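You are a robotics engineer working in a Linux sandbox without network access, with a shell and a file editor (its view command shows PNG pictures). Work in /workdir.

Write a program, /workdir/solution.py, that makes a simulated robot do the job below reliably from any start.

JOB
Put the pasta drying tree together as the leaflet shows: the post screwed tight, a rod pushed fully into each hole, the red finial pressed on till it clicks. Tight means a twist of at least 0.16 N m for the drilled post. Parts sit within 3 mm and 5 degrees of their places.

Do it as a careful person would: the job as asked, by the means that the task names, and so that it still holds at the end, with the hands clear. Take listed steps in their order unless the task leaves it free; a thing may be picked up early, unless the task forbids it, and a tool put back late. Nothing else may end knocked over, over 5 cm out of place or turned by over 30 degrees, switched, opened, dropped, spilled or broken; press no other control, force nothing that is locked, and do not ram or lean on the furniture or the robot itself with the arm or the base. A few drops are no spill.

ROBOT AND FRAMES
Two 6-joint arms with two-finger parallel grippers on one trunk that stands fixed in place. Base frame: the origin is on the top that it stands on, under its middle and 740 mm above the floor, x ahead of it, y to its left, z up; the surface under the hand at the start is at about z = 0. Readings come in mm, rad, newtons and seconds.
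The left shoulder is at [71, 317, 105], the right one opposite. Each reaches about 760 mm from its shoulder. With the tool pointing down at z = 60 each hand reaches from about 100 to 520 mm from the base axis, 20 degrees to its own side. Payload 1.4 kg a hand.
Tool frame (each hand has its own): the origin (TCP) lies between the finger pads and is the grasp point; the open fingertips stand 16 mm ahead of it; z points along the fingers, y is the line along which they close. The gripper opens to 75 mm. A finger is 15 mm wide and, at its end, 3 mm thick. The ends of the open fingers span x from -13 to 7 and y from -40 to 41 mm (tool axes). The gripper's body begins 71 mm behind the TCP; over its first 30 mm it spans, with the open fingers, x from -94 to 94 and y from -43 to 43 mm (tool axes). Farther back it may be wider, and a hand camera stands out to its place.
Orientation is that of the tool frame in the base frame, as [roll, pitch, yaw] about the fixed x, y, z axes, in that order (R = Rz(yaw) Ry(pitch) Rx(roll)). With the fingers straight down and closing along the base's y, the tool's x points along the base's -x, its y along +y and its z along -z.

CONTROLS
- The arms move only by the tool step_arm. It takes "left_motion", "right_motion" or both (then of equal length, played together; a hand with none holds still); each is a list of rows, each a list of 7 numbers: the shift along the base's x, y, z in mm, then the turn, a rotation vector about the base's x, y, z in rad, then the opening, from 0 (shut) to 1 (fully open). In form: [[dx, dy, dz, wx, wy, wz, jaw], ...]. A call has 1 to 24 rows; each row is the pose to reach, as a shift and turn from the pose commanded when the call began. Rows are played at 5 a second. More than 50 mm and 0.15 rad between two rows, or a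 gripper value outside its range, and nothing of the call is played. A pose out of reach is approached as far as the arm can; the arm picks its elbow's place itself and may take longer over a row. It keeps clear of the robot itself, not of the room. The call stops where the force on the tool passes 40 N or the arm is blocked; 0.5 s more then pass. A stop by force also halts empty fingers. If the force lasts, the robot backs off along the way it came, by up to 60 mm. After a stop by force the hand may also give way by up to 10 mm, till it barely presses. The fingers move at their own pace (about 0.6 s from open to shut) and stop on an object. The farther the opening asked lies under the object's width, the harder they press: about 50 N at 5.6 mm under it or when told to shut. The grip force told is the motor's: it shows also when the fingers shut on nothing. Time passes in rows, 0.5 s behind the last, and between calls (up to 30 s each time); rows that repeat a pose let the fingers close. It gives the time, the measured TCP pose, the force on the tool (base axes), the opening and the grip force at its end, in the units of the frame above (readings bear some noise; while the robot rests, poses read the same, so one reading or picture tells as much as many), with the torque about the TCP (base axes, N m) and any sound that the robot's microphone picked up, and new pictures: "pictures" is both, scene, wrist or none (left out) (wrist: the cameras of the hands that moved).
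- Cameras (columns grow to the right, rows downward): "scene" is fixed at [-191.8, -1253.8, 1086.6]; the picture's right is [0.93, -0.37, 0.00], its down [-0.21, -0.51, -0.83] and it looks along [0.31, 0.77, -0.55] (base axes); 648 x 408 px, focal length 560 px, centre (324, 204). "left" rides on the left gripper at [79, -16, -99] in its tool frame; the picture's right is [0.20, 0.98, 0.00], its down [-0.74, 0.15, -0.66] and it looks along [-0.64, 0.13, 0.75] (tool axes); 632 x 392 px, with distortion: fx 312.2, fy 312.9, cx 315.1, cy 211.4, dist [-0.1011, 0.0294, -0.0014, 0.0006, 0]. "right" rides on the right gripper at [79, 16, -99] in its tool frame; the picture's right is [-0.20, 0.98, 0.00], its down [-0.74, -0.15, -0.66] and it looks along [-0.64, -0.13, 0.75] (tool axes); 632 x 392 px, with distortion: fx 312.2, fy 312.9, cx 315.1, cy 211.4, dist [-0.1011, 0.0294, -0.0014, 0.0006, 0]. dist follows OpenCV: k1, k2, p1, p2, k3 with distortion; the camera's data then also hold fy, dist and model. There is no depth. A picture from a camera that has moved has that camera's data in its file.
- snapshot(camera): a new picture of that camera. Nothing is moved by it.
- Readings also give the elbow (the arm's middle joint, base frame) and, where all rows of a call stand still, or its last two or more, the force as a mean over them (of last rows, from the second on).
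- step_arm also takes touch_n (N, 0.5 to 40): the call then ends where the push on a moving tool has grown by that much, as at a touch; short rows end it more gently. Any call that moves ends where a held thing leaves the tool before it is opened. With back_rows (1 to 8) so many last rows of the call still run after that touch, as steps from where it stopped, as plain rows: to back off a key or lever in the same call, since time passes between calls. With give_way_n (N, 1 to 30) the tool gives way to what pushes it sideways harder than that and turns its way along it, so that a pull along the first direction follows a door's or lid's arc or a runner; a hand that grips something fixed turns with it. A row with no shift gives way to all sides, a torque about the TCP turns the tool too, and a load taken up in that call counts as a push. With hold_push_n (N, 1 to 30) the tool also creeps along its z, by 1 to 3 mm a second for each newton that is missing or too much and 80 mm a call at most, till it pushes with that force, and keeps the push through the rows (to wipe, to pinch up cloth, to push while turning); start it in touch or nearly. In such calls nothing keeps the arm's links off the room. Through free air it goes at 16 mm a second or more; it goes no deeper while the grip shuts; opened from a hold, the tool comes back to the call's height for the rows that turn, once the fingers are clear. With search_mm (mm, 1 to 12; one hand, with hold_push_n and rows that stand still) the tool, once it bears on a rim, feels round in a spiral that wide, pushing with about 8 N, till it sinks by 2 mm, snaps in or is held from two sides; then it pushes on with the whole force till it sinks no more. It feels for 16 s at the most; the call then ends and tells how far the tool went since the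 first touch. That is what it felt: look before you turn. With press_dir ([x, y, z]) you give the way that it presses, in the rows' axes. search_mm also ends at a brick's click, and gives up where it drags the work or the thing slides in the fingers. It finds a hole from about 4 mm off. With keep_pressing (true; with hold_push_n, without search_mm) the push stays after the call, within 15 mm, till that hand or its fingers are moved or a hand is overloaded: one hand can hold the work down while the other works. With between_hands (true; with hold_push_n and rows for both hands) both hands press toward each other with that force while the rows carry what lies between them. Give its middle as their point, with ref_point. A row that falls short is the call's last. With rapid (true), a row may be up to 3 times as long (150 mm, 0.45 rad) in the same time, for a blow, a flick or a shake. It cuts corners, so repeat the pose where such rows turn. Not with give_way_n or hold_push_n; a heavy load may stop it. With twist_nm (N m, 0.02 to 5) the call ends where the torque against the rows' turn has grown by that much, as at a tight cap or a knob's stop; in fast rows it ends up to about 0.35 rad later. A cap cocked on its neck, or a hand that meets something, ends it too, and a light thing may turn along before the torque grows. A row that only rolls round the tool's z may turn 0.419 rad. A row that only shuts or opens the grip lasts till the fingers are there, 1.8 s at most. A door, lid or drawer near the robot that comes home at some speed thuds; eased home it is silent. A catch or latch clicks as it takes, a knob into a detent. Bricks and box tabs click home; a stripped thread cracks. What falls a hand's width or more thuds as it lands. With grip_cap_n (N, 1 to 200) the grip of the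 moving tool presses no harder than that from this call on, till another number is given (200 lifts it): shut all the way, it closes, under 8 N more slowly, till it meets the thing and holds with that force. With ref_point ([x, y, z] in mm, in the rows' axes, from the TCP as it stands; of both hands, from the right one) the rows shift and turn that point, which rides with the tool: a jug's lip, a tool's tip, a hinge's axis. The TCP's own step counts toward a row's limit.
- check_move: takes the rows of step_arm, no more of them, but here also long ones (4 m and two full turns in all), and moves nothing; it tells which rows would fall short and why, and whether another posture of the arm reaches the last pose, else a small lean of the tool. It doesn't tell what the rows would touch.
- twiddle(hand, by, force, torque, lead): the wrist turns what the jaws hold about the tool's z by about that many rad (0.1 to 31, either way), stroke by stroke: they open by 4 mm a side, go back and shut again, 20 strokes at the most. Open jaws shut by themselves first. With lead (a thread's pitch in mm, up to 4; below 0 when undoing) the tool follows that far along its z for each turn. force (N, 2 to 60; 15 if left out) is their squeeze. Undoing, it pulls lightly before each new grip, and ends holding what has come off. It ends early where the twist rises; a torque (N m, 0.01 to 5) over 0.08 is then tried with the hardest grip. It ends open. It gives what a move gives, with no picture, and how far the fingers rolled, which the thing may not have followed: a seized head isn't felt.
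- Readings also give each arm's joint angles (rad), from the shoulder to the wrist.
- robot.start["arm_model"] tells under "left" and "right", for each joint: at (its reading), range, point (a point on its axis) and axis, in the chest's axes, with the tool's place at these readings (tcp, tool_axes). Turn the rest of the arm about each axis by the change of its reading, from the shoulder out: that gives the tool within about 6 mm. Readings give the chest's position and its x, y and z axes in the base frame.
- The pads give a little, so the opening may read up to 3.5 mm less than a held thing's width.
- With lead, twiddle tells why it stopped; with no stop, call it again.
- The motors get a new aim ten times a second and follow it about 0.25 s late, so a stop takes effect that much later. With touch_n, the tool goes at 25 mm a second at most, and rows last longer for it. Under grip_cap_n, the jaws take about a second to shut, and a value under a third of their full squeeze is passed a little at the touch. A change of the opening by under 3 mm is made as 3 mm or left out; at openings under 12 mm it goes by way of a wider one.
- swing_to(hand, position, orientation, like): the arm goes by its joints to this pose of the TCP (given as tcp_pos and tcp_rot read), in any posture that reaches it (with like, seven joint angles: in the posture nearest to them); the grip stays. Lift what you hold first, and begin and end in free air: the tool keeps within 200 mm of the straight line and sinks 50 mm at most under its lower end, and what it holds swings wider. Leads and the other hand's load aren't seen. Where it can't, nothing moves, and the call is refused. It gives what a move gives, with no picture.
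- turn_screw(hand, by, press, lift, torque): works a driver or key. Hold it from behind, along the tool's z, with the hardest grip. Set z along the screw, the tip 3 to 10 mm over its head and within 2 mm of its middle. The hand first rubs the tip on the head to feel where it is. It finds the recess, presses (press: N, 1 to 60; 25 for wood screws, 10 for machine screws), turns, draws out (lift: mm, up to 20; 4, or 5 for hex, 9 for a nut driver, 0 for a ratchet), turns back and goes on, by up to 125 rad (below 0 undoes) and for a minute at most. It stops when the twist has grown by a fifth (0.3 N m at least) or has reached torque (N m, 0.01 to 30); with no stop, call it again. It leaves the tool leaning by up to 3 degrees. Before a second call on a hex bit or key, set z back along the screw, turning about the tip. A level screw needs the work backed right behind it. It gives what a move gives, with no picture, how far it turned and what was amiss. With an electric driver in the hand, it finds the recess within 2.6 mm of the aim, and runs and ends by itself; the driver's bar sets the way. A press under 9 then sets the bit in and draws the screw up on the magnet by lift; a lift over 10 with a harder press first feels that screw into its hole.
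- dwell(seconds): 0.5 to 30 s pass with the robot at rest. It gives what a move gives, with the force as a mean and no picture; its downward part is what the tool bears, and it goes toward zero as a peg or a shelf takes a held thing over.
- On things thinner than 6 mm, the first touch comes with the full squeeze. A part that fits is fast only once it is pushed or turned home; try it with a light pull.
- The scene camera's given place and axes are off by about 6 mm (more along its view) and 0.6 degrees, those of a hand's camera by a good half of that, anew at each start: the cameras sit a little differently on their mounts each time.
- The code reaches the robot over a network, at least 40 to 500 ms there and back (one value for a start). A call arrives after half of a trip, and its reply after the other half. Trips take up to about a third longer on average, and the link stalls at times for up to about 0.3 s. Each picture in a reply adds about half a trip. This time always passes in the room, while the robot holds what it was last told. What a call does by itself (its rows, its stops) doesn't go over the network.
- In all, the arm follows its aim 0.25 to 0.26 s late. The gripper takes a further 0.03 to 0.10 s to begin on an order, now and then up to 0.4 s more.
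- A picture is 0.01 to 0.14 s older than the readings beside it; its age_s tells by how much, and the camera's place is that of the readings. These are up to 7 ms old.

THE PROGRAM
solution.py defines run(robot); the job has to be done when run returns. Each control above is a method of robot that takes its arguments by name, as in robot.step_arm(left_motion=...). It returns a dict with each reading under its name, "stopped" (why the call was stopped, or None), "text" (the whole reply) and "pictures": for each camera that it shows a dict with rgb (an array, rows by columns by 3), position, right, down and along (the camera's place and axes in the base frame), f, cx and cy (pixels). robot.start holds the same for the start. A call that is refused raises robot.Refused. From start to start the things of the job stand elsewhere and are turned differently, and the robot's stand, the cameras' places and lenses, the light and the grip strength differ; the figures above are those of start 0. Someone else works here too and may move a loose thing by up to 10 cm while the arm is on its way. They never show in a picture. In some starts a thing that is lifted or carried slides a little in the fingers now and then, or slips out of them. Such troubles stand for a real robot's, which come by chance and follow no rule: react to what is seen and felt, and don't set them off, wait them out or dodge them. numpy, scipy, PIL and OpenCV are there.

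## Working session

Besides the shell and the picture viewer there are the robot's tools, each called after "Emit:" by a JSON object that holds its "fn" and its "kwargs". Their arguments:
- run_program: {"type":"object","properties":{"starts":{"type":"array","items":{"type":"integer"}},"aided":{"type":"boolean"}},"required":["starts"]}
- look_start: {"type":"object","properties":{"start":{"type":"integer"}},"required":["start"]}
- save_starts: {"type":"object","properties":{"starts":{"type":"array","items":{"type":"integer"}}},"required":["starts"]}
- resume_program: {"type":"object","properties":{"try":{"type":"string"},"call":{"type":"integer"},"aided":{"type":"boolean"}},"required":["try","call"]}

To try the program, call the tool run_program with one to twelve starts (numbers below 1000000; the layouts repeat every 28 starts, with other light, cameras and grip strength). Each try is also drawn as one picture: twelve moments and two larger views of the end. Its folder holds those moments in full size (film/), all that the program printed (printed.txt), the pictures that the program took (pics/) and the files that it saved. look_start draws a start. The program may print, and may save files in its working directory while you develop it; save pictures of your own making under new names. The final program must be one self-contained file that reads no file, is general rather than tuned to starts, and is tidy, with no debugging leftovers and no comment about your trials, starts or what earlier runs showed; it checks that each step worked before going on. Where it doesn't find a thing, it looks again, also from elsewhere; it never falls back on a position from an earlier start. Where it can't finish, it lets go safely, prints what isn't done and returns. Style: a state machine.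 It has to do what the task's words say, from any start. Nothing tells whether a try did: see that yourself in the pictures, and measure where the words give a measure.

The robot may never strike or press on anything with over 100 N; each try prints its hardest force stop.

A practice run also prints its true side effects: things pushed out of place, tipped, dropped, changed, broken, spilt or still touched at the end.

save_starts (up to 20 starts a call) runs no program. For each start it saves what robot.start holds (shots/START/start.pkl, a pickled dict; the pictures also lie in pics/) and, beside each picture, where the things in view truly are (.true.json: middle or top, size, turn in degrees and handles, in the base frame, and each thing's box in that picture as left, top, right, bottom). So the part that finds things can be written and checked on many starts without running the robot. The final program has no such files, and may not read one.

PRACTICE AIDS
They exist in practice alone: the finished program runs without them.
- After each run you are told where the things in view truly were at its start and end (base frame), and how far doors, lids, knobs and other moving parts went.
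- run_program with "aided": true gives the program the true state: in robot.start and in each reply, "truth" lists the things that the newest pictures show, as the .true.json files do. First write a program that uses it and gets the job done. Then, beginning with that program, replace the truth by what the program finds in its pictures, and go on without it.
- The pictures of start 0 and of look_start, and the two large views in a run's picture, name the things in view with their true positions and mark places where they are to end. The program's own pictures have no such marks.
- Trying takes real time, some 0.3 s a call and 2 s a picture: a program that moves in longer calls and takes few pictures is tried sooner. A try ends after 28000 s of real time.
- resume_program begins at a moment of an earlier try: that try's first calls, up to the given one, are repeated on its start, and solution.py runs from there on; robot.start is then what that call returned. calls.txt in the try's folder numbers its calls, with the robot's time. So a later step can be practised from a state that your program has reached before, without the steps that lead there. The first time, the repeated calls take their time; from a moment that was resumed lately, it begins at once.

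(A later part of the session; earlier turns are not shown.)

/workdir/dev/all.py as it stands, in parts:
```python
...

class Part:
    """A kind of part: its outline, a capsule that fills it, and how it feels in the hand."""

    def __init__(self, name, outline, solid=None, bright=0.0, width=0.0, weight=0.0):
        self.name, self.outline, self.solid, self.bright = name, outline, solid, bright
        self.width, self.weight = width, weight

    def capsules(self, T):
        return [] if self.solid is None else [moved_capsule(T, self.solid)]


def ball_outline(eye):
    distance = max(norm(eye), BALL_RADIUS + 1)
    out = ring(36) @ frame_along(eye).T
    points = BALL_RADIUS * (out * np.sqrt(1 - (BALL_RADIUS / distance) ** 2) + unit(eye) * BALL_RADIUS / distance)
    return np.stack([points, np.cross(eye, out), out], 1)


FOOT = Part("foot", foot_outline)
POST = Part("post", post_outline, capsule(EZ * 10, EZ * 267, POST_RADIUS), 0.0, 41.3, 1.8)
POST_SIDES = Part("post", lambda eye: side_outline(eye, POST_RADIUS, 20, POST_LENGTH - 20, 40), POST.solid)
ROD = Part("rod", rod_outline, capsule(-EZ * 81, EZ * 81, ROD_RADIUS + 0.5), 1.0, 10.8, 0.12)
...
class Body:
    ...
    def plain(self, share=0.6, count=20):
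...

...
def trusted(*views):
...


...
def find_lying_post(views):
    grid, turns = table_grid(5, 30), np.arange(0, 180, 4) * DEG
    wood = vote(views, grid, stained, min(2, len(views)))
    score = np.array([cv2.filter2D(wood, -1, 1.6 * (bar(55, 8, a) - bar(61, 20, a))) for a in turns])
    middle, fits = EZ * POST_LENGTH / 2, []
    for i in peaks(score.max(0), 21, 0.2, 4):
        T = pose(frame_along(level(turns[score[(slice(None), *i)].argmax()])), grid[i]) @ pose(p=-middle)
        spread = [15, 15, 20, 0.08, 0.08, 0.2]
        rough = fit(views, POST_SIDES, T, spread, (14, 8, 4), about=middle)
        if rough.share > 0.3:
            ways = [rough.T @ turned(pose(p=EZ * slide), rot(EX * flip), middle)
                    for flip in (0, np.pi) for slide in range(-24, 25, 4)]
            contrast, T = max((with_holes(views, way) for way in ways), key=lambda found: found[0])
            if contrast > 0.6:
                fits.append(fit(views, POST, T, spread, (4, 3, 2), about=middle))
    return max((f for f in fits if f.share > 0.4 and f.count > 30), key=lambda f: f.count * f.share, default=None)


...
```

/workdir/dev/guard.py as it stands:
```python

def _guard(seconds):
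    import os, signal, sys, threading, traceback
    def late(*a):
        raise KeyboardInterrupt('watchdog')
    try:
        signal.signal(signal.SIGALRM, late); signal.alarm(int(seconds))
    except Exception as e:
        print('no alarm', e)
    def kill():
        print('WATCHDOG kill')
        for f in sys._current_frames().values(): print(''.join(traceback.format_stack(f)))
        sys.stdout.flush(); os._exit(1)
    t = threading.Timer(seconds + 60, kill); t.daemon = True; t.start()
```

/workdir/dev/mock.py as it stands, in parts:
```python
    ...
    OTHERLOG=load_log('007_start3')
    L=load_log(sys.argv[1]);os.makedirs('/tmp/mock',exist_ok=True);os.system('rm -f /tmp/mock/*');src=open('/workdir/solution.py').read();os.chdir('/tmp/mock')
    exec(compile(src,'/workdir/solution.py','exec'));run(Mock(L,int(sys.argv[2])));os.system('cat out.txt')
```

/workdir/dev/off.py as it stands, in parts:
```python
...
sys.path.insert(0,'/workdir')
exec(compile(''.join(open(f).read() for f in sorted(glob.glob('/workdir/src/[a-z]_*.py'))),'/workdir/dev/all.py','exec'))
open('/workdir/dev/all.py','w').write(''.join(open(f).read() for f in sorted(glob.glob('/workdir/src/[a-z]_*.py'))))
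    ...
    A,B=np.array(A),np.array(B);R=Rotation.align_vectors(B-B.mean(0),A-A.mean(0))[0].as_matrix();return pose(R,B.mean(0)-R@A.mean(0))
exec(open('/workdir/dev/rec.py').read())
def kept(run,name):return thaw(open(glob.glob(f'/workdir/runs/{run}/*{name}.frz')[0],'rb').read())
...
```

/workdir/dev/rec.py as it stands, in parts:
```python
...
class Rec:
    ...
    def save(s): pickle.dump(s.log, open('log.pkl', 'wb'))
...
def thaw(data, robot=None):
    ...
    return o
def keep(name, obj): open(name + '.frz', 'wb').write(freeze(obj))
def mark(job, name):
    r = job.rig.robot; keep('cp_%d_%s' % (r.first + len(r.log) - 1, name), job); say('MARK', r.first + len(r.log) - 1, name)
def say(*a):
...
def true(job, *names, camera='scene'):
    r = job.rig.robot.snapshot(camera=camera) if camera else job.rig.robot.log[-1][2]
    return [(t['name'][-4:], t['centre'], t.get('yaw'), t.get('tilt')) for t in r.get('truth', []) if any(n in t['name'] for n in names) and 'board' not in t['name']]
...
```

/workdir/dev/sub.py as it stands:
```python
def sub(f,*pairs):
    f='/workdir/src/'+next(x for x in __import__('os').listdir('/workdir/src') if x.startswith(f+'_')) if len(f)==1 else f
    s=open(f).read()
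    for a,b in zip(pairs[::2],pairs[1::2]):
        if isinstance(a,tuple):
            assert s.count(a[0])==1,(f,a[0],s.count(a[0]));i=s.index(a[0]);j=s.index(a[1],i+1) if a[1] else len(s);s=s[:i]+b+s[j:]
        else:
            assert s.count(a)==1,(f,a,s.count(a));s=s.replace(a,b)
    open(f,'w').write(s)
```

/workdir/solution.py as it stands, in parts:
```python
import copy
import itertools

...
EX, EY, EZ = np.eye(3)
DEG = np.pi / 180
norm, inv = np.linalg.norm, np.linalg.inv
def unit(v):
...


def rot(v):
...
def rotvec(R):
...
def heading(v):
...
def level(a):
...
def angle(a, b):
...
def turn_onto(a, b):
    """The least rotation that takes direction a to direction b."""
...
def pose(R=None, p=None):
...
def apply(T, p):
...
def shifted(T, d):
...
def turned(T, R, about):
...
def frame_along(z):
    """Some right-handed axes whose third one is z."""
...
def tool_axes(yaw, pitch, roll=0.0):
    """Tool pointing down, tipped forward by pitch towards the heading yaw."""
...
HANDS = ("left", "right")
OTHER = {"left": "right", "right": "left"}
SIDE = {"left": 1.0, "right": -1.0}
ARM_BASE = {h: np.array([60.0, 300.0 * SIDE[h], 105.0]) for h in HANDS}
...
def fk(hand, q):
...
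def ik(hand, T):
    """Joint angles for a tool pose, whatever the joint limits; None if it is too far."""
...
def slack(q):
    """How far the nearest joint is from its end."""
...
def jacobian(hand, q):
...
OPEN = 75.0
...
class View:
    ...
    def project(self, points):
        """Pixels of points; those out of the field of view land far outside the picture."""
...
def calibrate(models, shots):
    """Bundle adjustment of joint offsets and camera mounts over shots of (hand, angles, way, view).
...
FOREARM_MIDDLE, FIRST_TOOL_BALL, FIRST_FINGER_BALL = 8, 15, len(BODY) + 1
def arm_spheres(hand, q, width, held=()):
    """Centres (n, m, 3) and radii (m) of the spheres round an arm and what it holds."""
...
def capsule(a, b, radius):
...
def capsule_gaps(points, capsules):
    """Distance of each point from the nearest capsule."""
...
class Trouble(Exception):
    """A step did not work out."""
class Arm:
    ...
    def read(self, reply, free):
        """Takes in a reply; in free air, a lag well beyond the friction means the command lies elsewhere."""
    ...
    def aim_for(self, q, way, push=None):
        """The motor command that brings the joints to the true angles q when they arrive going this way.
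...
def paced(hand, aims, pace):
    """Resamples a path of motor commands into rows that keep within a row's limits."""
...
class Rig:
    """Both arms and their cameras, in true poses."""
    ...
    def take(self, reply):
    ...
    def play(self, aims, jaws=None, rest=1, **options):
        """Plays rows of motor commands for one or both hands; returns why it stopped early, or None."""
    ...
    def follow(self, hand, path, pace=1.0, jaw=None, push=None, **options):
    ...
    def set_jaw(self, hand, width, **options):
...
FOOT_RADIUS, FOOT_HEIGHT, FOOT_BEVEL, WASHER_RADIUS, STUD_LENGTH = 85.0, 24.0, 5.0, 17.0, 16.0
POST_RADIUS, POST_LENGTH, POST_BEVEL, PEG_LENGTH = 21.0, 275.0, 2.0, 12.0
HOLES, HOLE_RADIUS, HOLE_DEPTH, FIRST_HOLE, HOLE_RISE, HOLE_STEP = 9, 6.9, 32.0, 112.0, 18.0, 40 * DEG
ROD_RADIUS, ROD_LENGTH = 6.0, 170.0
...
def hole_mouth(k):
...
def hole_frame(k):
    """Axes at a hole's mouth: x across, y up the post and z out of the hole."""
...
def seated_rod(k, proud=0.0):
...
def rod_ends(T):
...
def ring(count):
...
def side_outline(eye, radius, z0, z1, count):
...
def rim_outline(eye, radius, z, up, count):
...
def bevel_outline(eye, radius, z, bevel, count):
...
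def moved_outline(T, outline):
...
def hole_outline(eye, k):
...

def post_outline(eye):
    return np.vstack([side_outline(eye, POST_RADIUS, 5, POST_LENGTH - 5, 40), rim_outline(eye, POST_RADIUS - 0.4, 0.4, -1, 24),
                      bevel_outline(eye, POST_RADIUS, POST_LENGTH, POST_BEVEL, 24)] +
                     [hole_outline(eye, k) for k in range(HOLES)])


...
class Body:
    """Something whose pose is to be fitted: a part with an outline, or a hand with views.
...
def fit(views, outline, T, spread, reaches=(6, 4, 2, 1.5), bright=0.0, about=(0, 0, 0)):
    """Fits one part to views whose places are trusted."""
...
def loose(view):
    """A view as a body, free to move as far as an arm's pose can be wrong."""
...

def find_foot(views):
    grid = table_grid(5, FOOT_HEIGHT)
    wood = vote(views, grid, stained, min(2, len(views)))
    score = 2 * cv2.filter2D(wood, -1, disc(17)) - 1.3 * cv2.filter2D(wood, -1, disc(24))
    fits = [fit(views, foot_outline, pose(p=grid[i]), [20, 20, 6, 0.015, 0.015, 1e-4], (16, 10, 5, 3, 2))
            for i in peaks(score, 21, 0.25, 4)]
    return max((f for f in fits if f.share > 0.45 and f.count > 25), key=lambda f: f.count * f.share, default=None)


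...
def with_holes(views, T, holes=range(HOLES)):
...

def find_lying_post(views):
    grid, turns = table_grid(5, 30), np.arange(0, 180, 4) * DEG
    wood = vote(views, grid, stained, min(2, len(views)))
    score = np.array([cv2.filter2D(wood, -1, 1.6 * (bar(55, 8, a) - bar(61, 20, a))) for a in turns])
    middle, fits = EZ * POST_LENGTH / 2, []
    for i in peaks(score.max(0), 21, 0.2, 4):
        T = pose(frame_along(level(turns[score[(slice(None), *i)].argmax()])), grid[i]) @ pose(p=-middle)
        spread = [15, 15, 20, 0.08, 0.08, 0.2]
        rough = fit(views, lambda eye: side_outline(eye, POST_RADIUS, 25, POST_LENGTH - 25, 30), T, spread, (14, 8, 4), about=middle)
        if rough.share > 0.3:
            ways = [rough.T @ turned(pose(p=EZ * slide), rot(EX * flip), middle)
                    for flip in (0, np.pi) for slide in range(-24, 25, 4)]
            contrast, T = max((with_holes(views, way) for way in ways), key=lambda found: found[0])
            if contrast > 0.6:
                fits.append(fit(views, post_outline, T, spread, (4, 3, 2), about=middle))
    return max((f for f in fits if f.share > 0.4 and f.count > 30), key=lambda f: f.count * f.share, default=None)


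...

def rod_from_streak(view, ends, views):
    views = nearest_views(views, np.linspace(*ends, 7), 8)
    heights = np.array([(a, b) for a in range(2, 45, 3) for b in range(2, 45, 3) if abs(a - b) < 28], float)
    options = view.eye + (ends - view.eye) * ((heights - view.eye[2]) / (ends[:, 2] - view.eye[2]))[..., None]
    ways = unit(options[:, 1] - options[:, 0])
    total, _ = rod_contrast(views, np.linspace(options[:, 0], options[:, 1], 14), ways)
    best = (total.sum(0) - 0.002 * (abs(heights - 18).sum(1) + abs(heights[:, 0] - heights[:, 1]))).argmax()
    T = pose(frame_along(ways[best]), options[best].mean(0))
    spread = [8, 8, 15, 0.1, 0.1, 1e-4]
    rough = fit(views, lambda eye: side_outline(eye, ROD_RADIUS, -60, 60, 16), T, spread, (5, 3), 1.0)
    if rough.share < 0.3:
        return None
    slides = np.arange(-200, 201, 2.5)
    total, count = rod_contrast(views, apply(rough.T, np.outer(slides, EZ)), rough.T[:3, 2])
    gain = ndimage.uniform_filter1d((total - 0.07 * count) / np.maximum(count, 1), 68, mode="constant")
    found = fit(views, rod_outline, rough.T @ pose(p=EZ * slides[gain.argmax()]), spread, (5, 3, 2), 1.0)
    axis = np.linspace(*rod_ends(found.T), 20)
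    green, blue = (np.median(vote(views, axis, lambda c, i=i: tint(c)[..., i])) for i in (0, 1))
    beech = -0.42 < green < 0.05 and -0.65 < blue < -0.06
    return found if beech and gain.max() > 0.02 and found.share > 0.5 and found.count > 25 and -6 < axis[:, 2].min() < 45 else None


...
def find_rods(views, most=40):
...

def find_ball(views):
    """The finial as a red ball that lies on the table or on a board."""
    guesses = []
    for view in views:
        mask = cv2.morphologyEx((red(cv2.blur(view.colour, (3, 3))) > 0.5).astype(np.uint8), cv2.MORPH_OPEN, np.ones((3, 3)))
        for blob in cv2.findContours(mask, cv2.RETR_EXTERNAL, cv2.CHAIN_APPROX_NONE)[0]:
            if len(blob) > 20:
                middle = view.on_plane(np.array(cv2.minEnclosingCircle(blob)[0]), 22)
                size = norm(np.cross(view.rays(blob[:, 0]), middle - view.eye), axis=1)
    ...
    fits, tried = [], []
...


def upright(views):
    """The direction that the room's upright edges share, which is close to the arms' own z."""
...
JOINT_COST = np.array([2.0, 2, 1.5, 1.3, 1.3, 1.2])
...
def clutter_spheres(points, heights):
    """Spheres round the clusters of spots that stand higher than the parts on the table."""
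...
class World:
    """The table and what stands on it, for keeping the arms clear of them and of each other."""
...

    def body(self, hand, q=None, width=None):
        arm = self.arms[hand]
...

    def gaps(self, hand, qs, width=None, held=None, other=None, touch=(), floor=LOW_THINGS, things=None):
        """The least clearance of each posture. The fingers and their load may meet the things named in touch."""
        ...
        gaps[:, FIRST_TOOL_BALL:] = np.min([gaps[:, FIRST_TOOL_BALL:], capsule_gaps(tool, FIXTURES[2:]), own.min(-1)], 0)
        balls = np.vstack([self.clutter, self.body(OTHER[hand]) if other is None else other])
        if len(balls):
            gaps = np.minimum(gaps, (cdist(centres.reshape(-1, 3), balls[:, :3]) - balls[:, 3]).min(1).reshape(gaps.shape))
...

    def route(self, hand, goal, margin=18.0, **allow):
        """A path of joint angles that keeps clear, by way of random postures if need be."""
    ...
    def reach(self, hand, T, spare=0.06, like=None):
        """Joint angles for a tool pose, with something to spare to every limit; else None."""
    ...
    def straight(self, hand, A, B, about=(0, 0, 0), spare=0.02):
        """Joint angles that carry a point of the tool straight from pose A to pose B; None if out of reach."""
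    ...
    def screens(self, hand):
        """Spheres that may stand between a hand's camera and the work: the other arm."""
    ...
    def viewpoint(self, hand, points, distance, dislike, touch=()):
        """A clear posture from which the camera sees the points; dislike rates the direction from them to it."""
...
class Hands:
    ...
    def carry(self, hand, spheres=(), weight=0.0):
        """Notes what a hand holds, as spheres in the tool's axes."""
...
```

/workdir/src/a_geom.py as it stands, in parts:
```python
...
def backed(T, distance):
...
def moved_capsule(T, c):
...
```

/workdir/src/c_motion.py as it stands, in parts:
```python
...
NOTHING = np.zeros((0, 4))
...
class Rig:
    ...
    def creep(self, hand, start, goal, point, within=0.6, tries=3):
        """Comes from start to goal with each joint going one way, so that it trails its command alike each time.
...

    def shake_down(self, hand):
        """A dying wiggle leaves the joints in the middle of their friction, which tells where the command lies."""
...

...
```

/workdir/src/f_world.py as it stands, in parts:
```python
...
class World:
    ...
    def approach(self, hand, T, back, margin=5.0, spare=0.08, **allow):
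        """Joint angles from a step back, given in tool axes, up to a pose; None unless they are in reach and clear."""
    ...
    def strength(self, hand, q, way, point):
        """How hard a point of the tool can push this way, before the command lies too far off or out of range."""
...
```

```bash
cd /workdir; cat > src/g_hands.py <<'E'


# ------------------------------------------------------- what the hands can do

ASIDE = {h: np.array([0.7 * SIDE[h], -0.6, 0.2, 1.2, 0, 0]) for h in HANDS}
TABLE_SPOTS = np.array([[x, y, 15] for x in (140, 350, 560) for y in range(-660, 700, 220) if (x, y) != (140, 0)], float)

# A way to take a part: how much it is disliked, the tool's pose in the part's axes,
# the step back in tool axes from which the hand comes, and the opening with which it comes.
Grasp = collections.namedtuple("Grasp", "cost T back jaw")


def crosswise(along, around, pitch, depth):
    """A tool pose across a cylinder, in the cylinder's axes; the camera is towards its lower end.

    The tool points the way around, dips by pitch towards that end, and has the axis depth ahead of its TCP."""
    z = level(around)
    return backed(pose(np.column_stack([-EZ, np.cross(EZ, z), z]) @ rot(EY * pitch), EZ * along), depth)


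def elevation(out):
    return np.arcsin(out[2])


def nearer_hand(point):
    return min(HANDS, key=lambda hand: norm(point - ARM_BASE[hand]))


class Hands:
    """Planned moves, looks and grasps."""

    def __init__(self, robot):
        self.rig = Rig(robot)
        self.arms, self.world = self.rig.arms, World(self.rig)

    def carrier(self, part):
        return next((hand for hand in HANDS if self.arms[hand].part is part), None)

    def go(self, hand, q, jaw=None, **allow):
        """Moves through free air; the other hand makes way if it must and can."""
        if q is None:
            raise Trouble(f"the {hand} arm can't reach")
        self.withdraw(hand)
        allow["width"] = max(self.arms[hand].width, jaw or 0)
        other = OTHER[hand]
        if other not in self.rig.touching and not self.arms[other].part and \
                self.world.gaps(hand, q, **allow) < min(25, self.world.gaps(hand, q, other=NOTHING, **allow)):
            self.stand_aside(other)
        self.rig.follow(hand, self.world.route(hand, q, **allow), 0.75 if self.arms[hand].part is POST else 1.0, jaw)

    def stand_aside(self, hand):
        if abs(self.arms[hand].q - ASIDE[hand]).max() > 0.1:
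            self.withdraw(hand)
            self.rig.follow(hand, self.world.route(hand, ASIDE[hand]))

    def slide(self, hand, T, pace=0.4, **options):
        self.rig.follow(hand, self.world.straight(hand, self.arms[hand].pose, T, spare=0.0), pace, **options)

    def look(self, hand):
        view = self.rig.look(hand)
        view.screens = self.world.screens(hand)
        return view

    def look_at(self, hand, points, distance, dislike, touch=()):
        self.withdraw(hand)
        self.go(hand, self.world.viewpoint(hand, points, distance, dislike, touch), None if self.arms[hand].part else OPEN)
        return self.look(hand)

    def search(self, finder, near):
        """Looks over the table, ever farther from a place, till finder makes something of the views."""
        spots = TABLE_SPOTS + self.world.random.normal(0, 30, TABLE_SPOTS.shape) * [1, 1, 0]
        spots = [near * [1, 1, 0]] * 3 + sorted(spots, key=lambda spot: norm(spot - near))
        free = [hand for hand in HANDS if hand not in self.rig.touching and not self.arms[hand].part]
        views = []
        for i, spot in enumerate(spots):
            hand = min(free, key=lambda h: norm(spot - ARM_BASE[h]))
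            if OTHER[hand] in free:
                self.stand_aside(OTHER[hand])
            out = unit(EZ + 0.45 * level(2.1 * i))
            q = self.world.viewpoint(hand, spot + 70 * ring(5), 300, lambda o: 2 * angle(o, out))
            if q is not None:
                self.go(hand, q, OPEN)
                views.append(self.look(hand))
            if views and i in (2, 7, 14, len(spots) - 1):
                found = finder(views)
                if found:
                    return found
        raise Trouble("a part is nowhere to be seen")

    def close_on(self, hand, part, T, grasp):
        """Advances from the step back to a pose and grips there."""
        arm = self.arms[hand]
        arm.grasp = grasp
        self.rig.touching.add(hand)
        self.slide(hand, T, 0.3)
        self.rig.set_jaw(hand, 0)
        if not arm.holds(part):
            raise Trouble(f"the {hand} hand missed the {part.name}")

    def let_go(self, hand):
        arm = self.arms[hand]
        self.rig.set_jaw(hand, arm.grasp.jaw if arm.grasp else OPEN)
        arm.carry()

    def withdraw(self, hand):
        """Backs out of a grasp, turning a little if the straight way is shut."""
        arm = self.arms[hand]
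        if arm.grasp is None:
            return
        clear, ways = arm.pose @ pose(p=arm.grasp.back), []
        for size in np.linspace(0, 0.3, 60):
            turn = self.world.random.normal(0, size, 3) * [1, 0.6, 0.3]
            path = self.world.straight(hand, arm.pose, clear @ pose(rot(turn)), spare=0.0)
            if path is not None:
                gap = self.world.gaps(hand, path, held=NOTHING, touch=["table", "post", "rod"], floor=0).min()
                ways.append((min(gap, 6) - 10 * norm(turn), path))
        self.rig.follow(hand, max(ways, key=lambda way: way[0], default=(0, None))[1], 0.5, rest=0)
        arm.grasp = None
        self.rig.touching.discard(hand)

    def plan_pick(self, hand, part, T, grasps, neighbours):
        """The best liked grasp that a hand can make on a lying part, with its fingers clear of the neighbours."""
        best = None
        for grasp in sorted(grasps, key=lambda g: g.cost):
            if best and best.cost <= grasp.cost:
                break
            path = self.world.approach(hand, T @ grasp.T, grasp.back, 10, width=grasp.jaw, held=NOTHING, other=NOTHING,
                                       touch=["table", "loose " + part.name], floor=25)
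            if path is not None:
                centres, radii = arm_spheres(hand, path, grasp.jaw)
                cost = grasp.cost + max(0, 3 - (capsule_gaps(centres, neighbours) - radii).min()) / 2
                best = min(best or grasp._replace(cost=cost), grasp._replace(cost=cost), key=lambda g: g.cost)
        return best

    def pick(self, hand, part, T, grasp, refit):
        """Takes up a lying part, after a last look from close by. False if that look doesn't show it."""
        arm = self.arms[hand]
        self.go(hand, self.world.reach(hand, T @ grasp.T @ pose(p=grasp.back)), grasp.jaw, floor=35)
        T = refit(self.look(hand))
        if T is None:
            return False
        self.close_on(hand, part, T @ grasp.T, grasp)
        self.world.things.pop("loose " + part.name, None)
        arm.carry(part, part.centred(inv(arm.pose) @ T))
        arm.grasp = grasp._replace(back=(grasp.back + 60 * self.world.up @ arm.pose[:3, :3]) / 2)
        self.withdraw(hand)
        if not arm.holds(part):
            raise Trouble(f"the {part.name} didn't come along")
        return True

    def plan_meeting(self, giver, offer):
        """Where the other hand can take a part over, by one of the grasps that offer() draws at random."""
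        world, taker, grip = self.world, OTHER[giver], self.arms[giver].grip
        options = []
        for _ in range(5000):
            place = world.random.uniform([170, -330, 90], [480, 330, 260])
            axes = tool_axes(*world.random.uniform([-2, 0, -2.4], [2, 1.9, 2.4]))
            tool = pose(axes, place - axes @ grip[:3, 3])
            given = world.reach(giver, tool, 0.15)
            for _ in range(0 if given is None else 6):
                grasp = offer()
                taken = world.reach(taker, tool @ grip @ grasp.T, 0.15)
                if taken is not None:
                    strained = sum(max(0, 0.4 - slack(q)) + 0.15 * q[4] ** 2 for q in (given, taken))
                    travel = abs((given - self.arms[giver].q) * JOINT_COST).max()
                    options.append((grasp.cost + strained + 0.05 * travel + place[2] / 200 + abs(place[1]) / 600, tool, grasp))
        for _, tool, grasp in sorted(options, key=lambda option: option[0])[:400]:
            giving = world.approach(giver, tool, -55 * EZ, 20, width=OPEN, other=NOTHING)
            if giving is None or world.approach(taker, tool @ grip @ grasp.T, grasp.back, 20, other=NOTHING) is None:
                continue
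            bare = world.body(giver, giving[-1], self.arms[giver].width + 10, NOTHING)
            taking = world.approach(taker, tool @ grip @ grasp.T, grasp.back, 3, width=grasp.jaw, other=bare)
            if taking is not None and world.gaps(taker, taking, other=bare[:FIRST_FINGER_BALL]).min() > 18:
                return giving[-1], taking[0], grasp
        return None

    def hand_over(self, giver, meeting):
        given, waiting, grasp = meeting
        taker = OTHER[giver]
        giving, taking = self.arms[giver], self.arms[taker]
        part = giving.part
        self.go(giver, given)
        self.go(taker, waiting, grasp.jaw)
        seen = self.in_hand(giver)
        fit_together([seen, trusted(self.look(giver))], (10, 6, 3, 2))
        theirs = loose(self.look(giver))
        seen = Body(part, seen.T if seen.plain() else giving.pose @ giving.grip, seen.spread / 2, seen.about, carrier=theirs)
        fit_together([seen, theirs, trusted(self.look(taker))], (8, 5, 3, 2, 1.5))
        if not seen.plain():
            raise Trouble(f"the {part.name} isn't seen in the {giver} hand")
        self.rig.touching.add(giver)
        self.close_on(taker, part, seen.T @ grasp.T, grasp)
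        taking.carry(part, part.centred(inv(taking.pose) @ seen.T))
        taking.grasp, giving.grasp = None, Grasp(0, None, -55 * EZ, part.width + 20)
        self.let_go(giver)
        self.withdraw(giver)
        self.rig.touching.clear()
        if not taking.holds(part):
            raise Trouble(f"the {part.name} was lost between the hands")

    def in_hand(self, hand):
        """The carried part as a body that may have slid between the pads."""
        arm = self.arms[hand]
        return Body(arm.part, arm.pose @ arm.grip, [4, 0.8, 4, 0.012, 0.08, 0.03], inv(arm.grip)[:3, 3])
E
cat > src/h_tree.py <<'E'


# ----------------------------------------------------------- working the tree

FLIP = pose(rot(EY * np.pi))
POST_DEPTH, POST_BACK, POST_JAW = 4.0, -55 * EZ, 66.0
ROD_SLANT, ROD_TAIL, ROD_JAW = 12 * DEG, 42.0, 34.0
FREE_DEPTH, HARDEST_PUSH, HOLDER_SHARE = 4.0, 34.0, 0.78


def lengthwise(around):
    """The grasp for pushing a rod: nearly along it, with its upper end between the fingers."""
    T = pose(rot(EZ * around), EZ * (ROD_LENGTH / 2 - ROD_TAIL)) @ FLIP @ pose(rot(-EY * ROD_SLANT)) @ pose(p=6 * EX)
    return Grasp(0.0, T, (ROD_TAIL + 32) * T[2, :3], ROD_JAW + 6)


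def on_post(post, height, yaw, pitch):
    """A tool pose round the standing post; yaw is the tool's heading in the base frame."""
    return post @ crosswise(height, yaw - heading(post[:3, 0]), pitch, POST_DEPTH)


def tree_things(post, filled):
    return {"post": POST.capsules(post), "rods": [c for k in range(filled) for c in ROD.capsules(post @ seated_rod(k))]}


class TreeWork(Hands):
    """Seeing, holding and turning the tree. The hand nearer to it is the holder, the other the pusher."""

    def __init__(self, robot):
        super().__init__(robot)
        self.post, self.filled, self.tight = None, 0, False
        self.holder, self.pusher = HANDS

    def place_tree(self, post):
        self.post = post
        self.world.things.update(tree_things(post, self.filled))

    def tree_bodies(self, shift=4.0, turn=0.08):
        """The tree as bodies to fit, the post first."""
        post = Body(drilled(range(self.filled, HOLES)), self.post, [shift, shift, 2.5, 0.008, 0.008, turn], EZ * 150)
        rods = [Body(ROD, self.post @ seated_rod(k), [0.3, 0.3, 0.7, 0.008, 0.008, 0], -EZ * 60, carrier=post)
                for k in range(self.filled)]
        foot = Body(FOOT, self.post, [0.3, 0.3, 0.3 if self.tight else 5, 0, 0, 0], carrier=post)
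        return [post, foot] + rods

    def stood_up(self, post):
        return turned(post, turn_onto(post[:3, 2], self.world.up), apply(post, EZ * 150))

    def see_tree(self, *views):
        bodies = self.tree_bodies()
        fit_together(bodies + [trusted(*views)], (12, 6, 3, 2, 1.5))
        if not bodies[0].plain(0.55):
            raise Trouble("the tree isn't where it was")
        self.place_tree(self.stood_up(bodies[0].T))
        return bodies

    def swing_path(self, hand, T):
        """The way to another pose for a hand whose open fingers are round the post; None if there is none."""
        arm = self.arms[hand]
        if arm.grasp is None or norm(apply(inv(self.post), arm.pose[:3, 3])[:2]) > 20:
            return None
        path = self.world.straight(hand, arm.pose, T, EZ * POST_DEPTH)
        return None if path is None or self.world.gaps(hand, path, touch=["post"], floor=25).min() < 4 else path

    def grip_post(self, hand, height, yaw, pitch):
        T = on_post(self.post, height, yaw, pitch)
        swing = self.swing_path(hand, T)
        if swing is None:
            self.go(hand, self.world.reach(hand, T @ pose(p=POST_BACK), 0.02), POST_JAW, floor=25)
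        else:
            self.rig.follow(hand, swing, 0.9)
        self.see_tree(self.look(hand))
        self.close_on(hand, POST, on_post(self.post, height, yaw, pitch), Grasp(0, None, POST_BACK, POST_JAW))

    def plan_stroke(self, hand, wanted):
        """The grip from which a hand can turn the post the farthest clockwise: angle, height, yaw, pitch."""
        step, best = 0.1, (0.0,)
        yaws = heading(self.post[:3, 3] - ARM_BASE[hand]) + np.arange(1.7, -1.71, -step)
        allow = dict(width=POST_JAW, held=NOTHING, other=NOTHING, touch=["post"], floor=25)
        for height, pitch in itertools.product((180, 225, 262), (0.1, 0.35, 0.6)):
            poses = [on_post(self.post, height, yaw, pitch) for yaw in yaws]
            qs = [self.world.reach(hand, T, 0.1) for T in poses] + [None]
            for first, T in enumerate(poses):
                last = first
                while qs[last] is not None and (last - first - 1) * step < wanted:
                    things = tree_things(self.post @ pose(rot(EZ * step * (first - last))), self.filled)
                    if (self.filled or last % 3 == 0) and self.world.gaps(hand, qs[last], things=things, **allow) < 8:
                        break
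                    last += 1
                turn = min(wanted, (last - first - 1) * step)
                if turn > 0:
                    worth = turn - height / 3000 - pitch / 5 - 0.03 * max(q[4] ** 2 for q in qs[first:last]) + 1
                    if worth > best[0] and (self.world.approach(hand, T, POST_BACK, 8, **allow) is not None or
                                            self.swing_path(hand, T) is not None):
                        best = worth, turn, height, yaws[first], pitch
        return best[1:] or (0.0, None, None, None)

    def stroke(self, hand, plan, press=0.0, drift=(0, 0, 0)):
        """Turns the post clockwise while pressing it down; returns the twist that this took, in N m."""
        arm, turn = self.arms[hand], plan[0]
        if not turn:
            raise Trouble("no room to turn the post")
        self.grip_post(hand, *plan[1:])
        start, up = arm.pose, self.world.up
        poses = [shifted(turned(start, rot(-up * turn * t), apply(start, EZ * POST_DEPTH)), t * np.asarray(drift))
                 for t in np.linspace(0, 1, 3 + int(turn / 0.1))]
        self.rig.follow(hand, [ik(hand, T) for T in poses], 0.8, push=(-up * press, EZ * POST_DEPTH))
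        twist = arm.strain @ np.linalg.solve(jacobian(hand, arm.q), np.r_[0, 0, 0, up])
        self.rig.relax(hand)
        moved = self.stood_up(arm.pose @ inv(start) @ self.post)
        self.place_tree(shifted(moved, up * ((self.post - moved)[:3, 3] @ up)))
        self.let_go(hand)
        return twist

    def plan_push(self, post, grip):
        """The strongest way to push a rod into the next hole.

        Returns the force that it allows, the holder's height, yaw and pitch, and the rod's turn about itself."""
        world, k = self.world, self.filled
        hole, things = post @ hole_frame(k), tree_things(post, k)
        out, holds, pushes = hole[:3, 2], [], []
        for around in np.arange(0, 360, 15) * DEG:
            T = post @ seated_rod(k) @ pose(rot(EZ * around)) @ inv(grip)
            path = world.approach(self.pusher, T, 76 * grip[:3, 2], 8, 0.1, width=ROD_JAW, held=NOTHING, other=NOTHING,
                                  things=things, floor=35)
            if path is not None:
                force = min(world.strength(self.pusher, q, -out, grip[:3, 3]) for q in path[1:])
                pushes.append((force, 3 * min(map(slack, path)), path, around))
        for yaw, (rise, pitch) in itertools.product(np.arange(-100, 101, 10) * DEG + heading(out),
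                                                    [(12, 0.0), (16, 0.17), (20, 0.35)] if pushes else []):
            place = min(hole_mouth(k)[2] + rise, POST_LENGTH - 9), yaw, pitch
            T = on_post(post, *place)
            path = world.approach(self.holder, T, POST_BACK, 3, 0.1, width=POST_JAW, held=NOTHING, other=NOTHING,
                                  things=tree_things(post, k + 1), touch=["post"], floor=25)
            if path is not None:
                force = world.strength(self.holder, path[-1], out, apply(inv(T), hole[:3, 3])) / HOLDER_SHARE
                holds.append((force, 3 * min(map(slack, path)), world.body(self.holder, path[-1], POST_JAW, NOTHING), place))

        def worth(pair):
            return min(pair[0][0], pair[1][0], HARDEST_PUSH) + sum(0.03 * force + ease for force, ease, _, _ in pair)

        for push, hold in sorted(itertools.product(pushes, holds), key=worth, reverse=True)[:60]:
            if world.gaps(self.pusher, push[2], ROD_JAW, NOTHING, hold[2], floor=0, things={}).min() > 12:
                return min(push[0], hold[0], HARDEST_PUSH), hold[3], push[3]
        return 0.0, None, None
E
cat > src/i_job.py <<'E'


# -------------------------------------------------------------------- the job

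TREE_ROOM = 285.0


def foot_capsules(T):
    return [moved_capsule(T, capsule([x, -y, -12], [x, y, -12], 12))
            for x, y in (FOOT_RADIUS - 10) * ring(20)[:10, :2]]


class Job(TreeWork):
    """The state machine: each state is a method that returns the next state."""

    def __init__(self, robot):
        super().__init__(robot)
        self.foot = self.finial = self.hold = self.around = self.entry = None
        self.rods, self.standing, self.crowned = [], False, False
        self.allowed, self.needed = 0.0, None

    def neighbours(self, T):
        rods = [c for rod in self.rods if rod is not T for c in ROD.capsules(rod)]
        return rods + foot_capsules(self.post if self.tight else self.foot)

    def downward(self, T):
        """The way around a lying cylinder that points down."""
        return heading(-self.world.up @ T[:3, :3])

    def best_rods(self, views):
        rods = sorted(find_rods(views), key=lambda rod: -rod.share)
        return [rod.T for rod in rods[:HOLES - self.filled]]

    def survey(self):
        shots = survey(self.rig)
        sightings, spots = calibrate({hand: arm.model for hand, arm in self.arms.items()}, shots)
        if sightings.min() < 100:
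            raise Trouble("the cameras show too little to measure the arms by")
        self.rig.take(self.rig.reply)
        views, world = [shot[3] for shot in shots], self.world
        world.up = upright(views)
        self.foot = (find_foot(views) or self.search(find_foot, np.array([330.0, 60, 0]))).T
        world.base = self.foot[:3, 3] - FOOT_HEIGHT * world.up
        world.clutter = clutter_spheres(spots, world.height(spots))
        post, ball = find_lying_post(views), find_ball(views)
        self.post, self.finial, self.rods = post and post.T, ball and ball.T, self.best_rods(views)
        return self.fetch_post

    # The post

    def fetch_post(self):
        if self.post is None:
            self.post = self.search(find_lying_post, self.foot[:3, 3] - 200 * EY).T
        T, self.post = self.post, None
        self.world.things["loose post"] = POST.capsules(T)
        grasps = [Grasp(abs(along - 150) / 60 + abs(lean) + abs(pitch - 0.1),
                        crosswise(along, self.downward(T) + lean, pitch, 0), -65 * EZ, POST_JAW)
                  for along in (120, 150, 180) for lean in (0, -0.3, 0.3, -0.6, 0.6) for pitch in (-0.1, 0.1, 0.3, 0.5)]
        plans = [(self.plan_pick(hand, POST, T, grasps, self.neighbours(T)), hand) for hand in HANDS]
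        plans = [(grasp.cost + norm(self.foot[:3, 3] - ARM_BASE[hand]) / 2000, grasp, hand) for grasp, hand in plans if grasp]
        if not plans:
            raise Trouble("the post is out of reach")
        _, grasp, hand = min(plans, key=lambda plan: plan[0])

        def refit(view):
            seen = fit([view], POST, T, [3, 3, 3, 0.02, 0.02, 0.1], (8, 4, 2), EZ * 150)
            return seen.T if seen.plain() else None

        return self.set_post if self.pick(hand, POST, T, grasp, refit) else self.fetch_post

    def set_post(self):
        """Stands the post on the foot's stud."""
        hand, world, up = self.carrier(POST), self.world, self.world.up
        arm = self.arms[hand]

        def over(height, turn):
            return pose(frame_along(up) @ rot(EZ * turn), self.foot[:3, 3] + up * height) @ inv(arm.grip)

        def ease(turn):
            T = over(0, turn)
            path = world.approach(hand, T, 45 * up @ T[:3, :3], 15, 0.12, other=NOTHING, touch=["table"], floor=25)
            return -9 if path is None else min(map(slack, path)) - 0.3 * abs(path[0][4])

        def measure():
            """Where the post's lower end is from the middle of the foot's top."""
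            post, foot = self.in_hand(hand), Body(FOOT, self.foot, [5, 5, 2.5, 0.005, 0.005, 0])
            fit_together([post, foot, trusted(self.look(hand)), loose(self.look(OTHER[hand]))], (12, 8, 4, 2, 1.5))
            if not foot.plain(0.5):
                self.foot = self.search(find_foot, self.foot[:3, 3]).T
                raise Trouble("the foot isn't where it was")
            if not post.plain():
                raise Trouble("the post isn't seen in the hand")
            self.foot = foot.T
            arm.carry(POST, inv(arm.pose) @ post.T)
            return (post.T - foot.T)[:3, 3]

        turn = max(np.arange(0, 360, 10) * DEG, key=ease)
        self.stand_aside(OTHER[hand])
        self.go(hand, world.reach(hand, over(45, turn)), floor=35)
        facing = unit(arm.pose[:2, 2])
        self.look_at(OTHER[hand], self.foot[:3, 3] + np.outer([0, 130], up), 220,
                     lambda o: 2 * abs(elevation(o) - 0.5) + abs(unit(o[:2]) @ facing))
        measure()
        for _ in range(8):
            self.rig.creep(hand, ik(hand, over(34, turn)), ik(hand, over(STUD_LENGTH + 5, turn)), arm.grip[:3, 3], 0.8)
            if norm(measure()[:2]) > 1.5:
                continue
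            self.rig.touching.add(hand)
            self.rig.shift(hand, -up * (STUD_LENGTH + 3))
            place = measure()
            if place @ up < STUD_LENGTH - 5 and norm(place[:2]) < 4:
                self.standing = True
                self.place_tree(self.stood_up(arm.pose @ arm.grip))
                self.rig.relax(hand)
                arm.grasp = Grasp(0, None, POST_BACK, POST_JAW)
                self.let_go(hand)
                return self.screw_post
            self.slide(hand, over(34, turn), 0.2)
            self.rig.touching.discard(hand)
        raise Trouble("the post doesn't go onto the stud")

    def screw_post(self):
        """Turns the post till it sits on the foot and drags the foot round, which takes more than the twist asked for."""
        self.holder = nearer_hand(self.post[:3, 3])
        self.pusher = OTHER[self.holder]
        hand = max(HANDS, key=lambda h: self.plan_stroke(h, 3)[0])
        self.stand_aside(OTHER[hand])
        firm = 0
        for _ in range(30):
            away = (self.post[:3, 3] - ARM_BASE[self.holder]) * [1, 1, 0]
            short = TREE_ROOM - norm(away)
            if firm >= 3 and short < 8:
                break
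            twist = self.stroke(hand, self.plan_stroke(hand, 3), 6, unit(away) * np.clip(short, 0, 20) * (firm >= 2))
            firm = firm + 1 if twist > 0.22 else 0
        else:
            raise Trouble("the post doesn't get tight")
        self.tight = True
        return self.find_tree

    def find_tree(self):
        """Looks at the tree afresh, to learn where it stands and how its holes are turned."""
        self.stand_aside(self.holder)
        near = heading(ARM_BASE[self.pusher] - self.post[:3, 3])
        views = [self.look_at(self.pusher, apply(self.post, [EZ * 0, EZ * POST_LENGTH]), 330,
                              lambda o: angle(o, level(near + side) + 0.5 * EZ), ["post", "rods"]) for side in (-0.5, 0.5)]
        foot = find_foot(views) or self.search(find_foot, self.post[:3, 3])
        stem = pose(frame_along(self.world.up), foot.T[:3, 3])
        self.place_tree(with_holes(views, stem, range(self.filled, HOLES))[1])
        self.see_tree(*views)
        return self.turn_tree

    # The rods

    def turn_tree(self):
        """Turns the tree clockwise till the next hole faces a way in which the arms are strong."""
        grip = inv(lengthwise(0).T)
        enough = HARDEST_PUSH if self.needed is None else self.needed + 8
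        turns = np.arange(0, 360, 10) * DEG
        worth = [min(self.plan_push(self.post @ pose(rot(-EZ * turn)), grip)[0], enough) for turn in turns]
        worth = 0.6 * np.array(worth) + 0.2 * (np.roll(worth, 1) + np.roll(worth, -1)) - 0.8 * turns
        goal = heading(self.post[:3, 0]) - turns[worth.argmax()]
        for _ in range(10):
            left = (heading(self.post[:3, 0]) - goal + 0.15) % (2 * np.pi) - 0.15
            if left < 0.09:
                break
            self.stand_aside(self.pusher)
            self.stroke(self.holder, self.plan_stroke(self.holder, left))
        self.withdraw(self.holder)
        return self.fetch_rod

    def fetch_rod(self):
        if not self.rods:
            self.rods = self.search(self.best_rods, self.post[:3, 3] - SIDE[self.holder] * 200 * EY)
        plans = []
        for (i, T), hand in itertools.product(enumerate(self.rods), HANDS):
            grasps = [Grasp(abs(along) / 30 + 1.5 * abs(lean) + abs(pitch),
                            end @ crosswise(along, self.downward(T @ end) + lean, pitch, 7.5), -60 * EZ, ROD_JAW)
                      for end in (np.eye(4), FLIP) for along in (0, -20, 20)
                      for lean in (0, -0.2, 0.2, -0.4, 0.4) for pitch in (0, -0.25, 0.25, -0.5, 0.5)]
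            grasp = self.plan_pick(hand, ROD, T, grasps, self.neighbours(T))
            if grasp:
                plans.append((grasp.cost + 0.5 * (hand == self.pusher) + norm((T - self.post)[:3, 3]) / 1000, i, hand, grasp))
        if not plans:
            self.rods = []
            raise Trouble("no rod is within reach")
        _, i, hand, grasp = min(plans, key=lambda plan: plan[0])
        T = self.rods.pop(i)

        def refit(view):
            seen = fit([view], ROD, T, [4, 1.5, 4, 0.01, 0.04, 0], (8, 4, 2))
            return seen.T if seen.plain(0.6, 16) else None

        return self.pass_rod if self.pick(hand, ROD, T, grasp, refit) else self.fetch_rod

    def pass_rod(self):
        """Passes the rod from hand to hand till the pusher has it lengthwise."""
        giver, random = self.carrier(ROD), self.world.random
        grip = self.arms[giver].grip

        def offer():
            end = FLIP if random.random() < 0.5 else np.eye(4)
            if giver == self.holder or random.random() < 0.5:
                grasp = lengthwise(random.uniform(0, 2 * np.pi))
            else:
                T = crosswise(random.choice([-60, 60]), random.uniform(0, 2 * np.pi), random.uniform(-0.5, 0.5), 4)
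                grasp = Grasp(0.0, T, -50 * EZ, ROD_JAW)
            return grasp._replace(T=end @ grasp.T, cost=0.5 * abs((grip @ end @ grasp.T)[1, 1]))

        meeting = self.plan_meeting(giver, offer)
        if meeting is None:
            raise Trouble("the hands find no place to meet")
        self.hand_over(giver, meeting)
        return self.hold_post if giver == self.holder else self.pass_rod

    def hold_post(self):
        self.allowed, self.hold, self.around = self.plan_push(self.post, self.arms[self.pusher].grip)
        if not self.allowed:
            raise Trouble("the next hole is out of reach")
        self.grip_post(self.holder, *self.hold)
        return self.start_rod

    def start_rod(self):
        """Sets the rod's tip into the mouth of the next hole."""
        hand, k = self.pusher, self.filled
        arm, guess = self.arms[hand], self.arms[hand].grip

        def at(post, depth):
            return post @ seated_rod(k, HOLE_DEPTH - depth) @ pose(rot(EZ * self.around)) @ inv(arm.grip)

        def measure():
            """The post as the pusher sees it, and the rod's tip in the hole's axes."""
            arm.carry(ROD, guess)
            rod, bodies = self.in_hand(hand), self.tree_bodies()
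            fit_together([rod, trusted(self.look(hand)), loose(self.look(self.holder))] + bodies, (10, 6, 3, 2, 1.5, 1))
            if not (rod.plain() and bodies[0].plain(0.55)):
                raise Trouble("rod and hole aren't seen together")
            arm.carry(ROD, inv(arm.pose) @ rod.T)
            return bodies[0].T, apply(inv(bodies[0].T @ hole_frame(k)), rod_ends(rod.T)[0])

        self.go(hand, self.world.reach(hand, at(self.post, -35), 0.02), floor=35)
        post, _ = measure()
        for _ in range(10):
            self.rig.creep(hand, ik(hand, at(post, -12)), ik(hand, at(post, -4)), rod_ends(arm.grip)[0])
            post, tip = measure()
            if norm(tip[:2]) > 1.0:
                continue
            self.rig.touching.add(hand)
            out = (post @ hole_frame(k))[:3, 2]
            self.rig.shift(hand, -out * (tip[2] + FREE_DEPTH + 3))
            post, tip = measure()
            if tip[2] < -1.5 and norm(tip[:2]) < 2:
                self.entry = at(post, -tip[2]), out, -tip[2]
                return self.push_rod
            self.slide(hand, at(post, -12), 0.2)
            self.rig.touching.discard(hand)
        raise Trouble("the rod doesn't find its hole")

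    def push_rod(self):
        """Pushes the rod home against the holder, harder and harder till it moves and then till it stops."""
        pusher, holder = self.arms[self.pusher], self.arms[self.holder]
        aligned, out, first = self.entry
        tip, held = rod_ends(pusher.grip)[0], holder.q
        point = apply(inv(holder.pose) @ pusher.pose, tip)
        pusher.grasp = lengthwise(0)
        force, depth, sliding = 8.0, first, None
        for _ in range(40):
            goal = pose(aligned[:3, :3], apply(holder.pose, point) - out * (depth - first) - aligned[:3, :3] @ tip)
            self.rig.lean({self.pusher: (ik(self.pusher, goal), -out * force, tip),
                           self.holder: (held, out * force * HOLDER_SHARE, point)})
            before, depth = depth, first + (apply(holder.pose, point) - apply(pusher.pose, tip)) @ out
            if depth > first + 5 and sliding is None:
                sliding = force
            if depth - before < 0.5 and (force >= self.allowed or depth > HOLE_DEPTH - 4 and force >= sliding + 4):
                break
            if depth - before < 3:
                force = min(max(force + 3, (self.needed or 0) - 3), self.allowed)
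        self.needed = sliding or self.needed
        self.rig.relax(*HANDS)
        if depth < first + 5:
            self.withdraw(self.pusher)
            raise Trouble("the rod doesn't go in")
        self.let_go(self.pusher)
        self.withdraw(self.pusher)
        self.proud = max(HOLE_DEPTH - depth, 0)
        return self.check_rod

    def check_rod(self):
        """Looks from the side at how far the rod stands out."""
        T = self.post @ seated_rod(self.filled, self.proud)
        self.world.things["rod"] = ROD.capsules(T)
        self.let_go(self.holder)
        view = self.look_at(self.pusher, apply(T, [-70 * EZ, 90 * EZ]), 200,
                            lambda o: 2 * abs(o @ T[:3, 2]) + abs(elevation(o) - 0.5), ["post", "rod"])
        bodies = self.tree_bodies()
        rod = Body(ROD, T, [0.3, 0.3, 8, 0.03, 0.03, 0], -EZ * 60, carrier=bodies[0])
        fit_together(bodies + [rod, trusted(view)], (10, 6, 4, 2, 1.5))
        self.proud = (inv(bodies[0].T @ seated_rod(self.filled)) @ rod.T)[2, 3]
        if not rod.plain() or self.proud > 2:
            raise Trouble("the rod stands out")
        del self.world.things["rod"]
        self.filled += 1
        self.place_tree(self.stood_up(bodies[0].T))
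        return self.turn_tree if self.filled < HOLES else None
E
python3 - <<'E'
exec(open('dev/sub.py').read())
sub('a','import copy\n','import collections\nimport copy\n')
sub('c','    def shake_down','''    def shift(self, hand, step):
        """Moves on by a short step, with the command as far ahead of the joints as it is now."""
        arm = self.arms[hand]
        self.play({hand: np.linspace(arm.aim, arm.aim + ik(hand, shifted(arm.pose, step)) - arm.q, 7)[1:]}, rest=2)

    def lean(self, pushes):
        """Has each hand exert a force: pushes holds its joint angles, the force and the point in tool axes."""
        aims = {h: self.arms[h].aim_for(q, np.zeros(6), push) for h, (q, *push) in pushes.items()}
        count = max(len(paced(h, np.array([self.arms[h].aim, aim]), 0.35)) for h, aim in aims.items())
        self.play({h: np.linspace(self.arms[h].aim, aim, count + 2)[1:] for h, aim in aims.items()}, rest=3)

    def relax(self, *hands):
        self.lean({hand: (self.arms[hand].q, np.zeros(3), np.zeros(3)) for hand in hands})

    def shake_down''')
sub('e',
('def post_outline(eye)','class Part'),'''def post_outline(eye, holes):
    return np.vstack([side_outline(eye, POST_RADIUS, 5, POST_LENGTH - 5, 40), rim_outline(eye, POST_RADIUS - 0.4, 0.4, -1, 24),
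                      bevel_outline(eye, POST_RADIUS, POST_LENGTH, POST_BEVEL, 24)] + [hole_outline(eye, k) for k in holes])


''',
'''        return [] if self.solid is None else [moved_capsule(T, self.solid)]
''','''        return [] if self.solid is None else [moved_capsule(T, self.solid)]

    def centred(self, grip):
        """Its pose in tool axes once the pads have shut on it, turned about itself to share the tool's y."""
        z = unit(grip[:3, 2] * [1, 0, 1])
        return pose(np.column_stack([np.cross(EY, z), EY, z]), grip[:3, 3] * [1, 0, 1])


def drilled(holes):
    """The post with these holes showing."""
    return Part("post", lambda eye: post_outline(eye, holes), capsule(EZ * 10, EZ * 267, POST_RADIUS), 0.0, 41.3, 1.8)
''',
('POST = Part("post", post_outline','POST_SIDES'),'POST, BARE_POST = drilled(()), drilled(range(HOLES))\n',
'fits.append(fit(views, POST, T,','fits.append(fit(views, BARE_POST, T,')
sub('i','fit([view], POST, T,','fit([view], BARE_POST, T,')
sub('f',('    def body(self','    def gaps'),'''    def body(self, hand, q, width, held):
        centres, radii = arm_spheres(hand, q, width, held)
        return np.c_[centres[0], radii]

''','''        balls = np.vstack([self.clutter, self.body(OTHER[hand]) if other is None else other])
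''','''        mate = self.arms[OTHER[hand]]
        balls = np.vstack([self.clutter, self.body(mate.hand, mate.q, mate.width, mate.held) if other is None else other])
''')
E
cat > dev/job.py <<'E'

STOP = None; FIRST = None
def _tracer(J):
    """Logs chosen locals whenever chosen lines have run."""
    import sys, linecache
def _wrap(cls, name, after):
    f = getattr(cls, name)
    def g(s, *a, **k):
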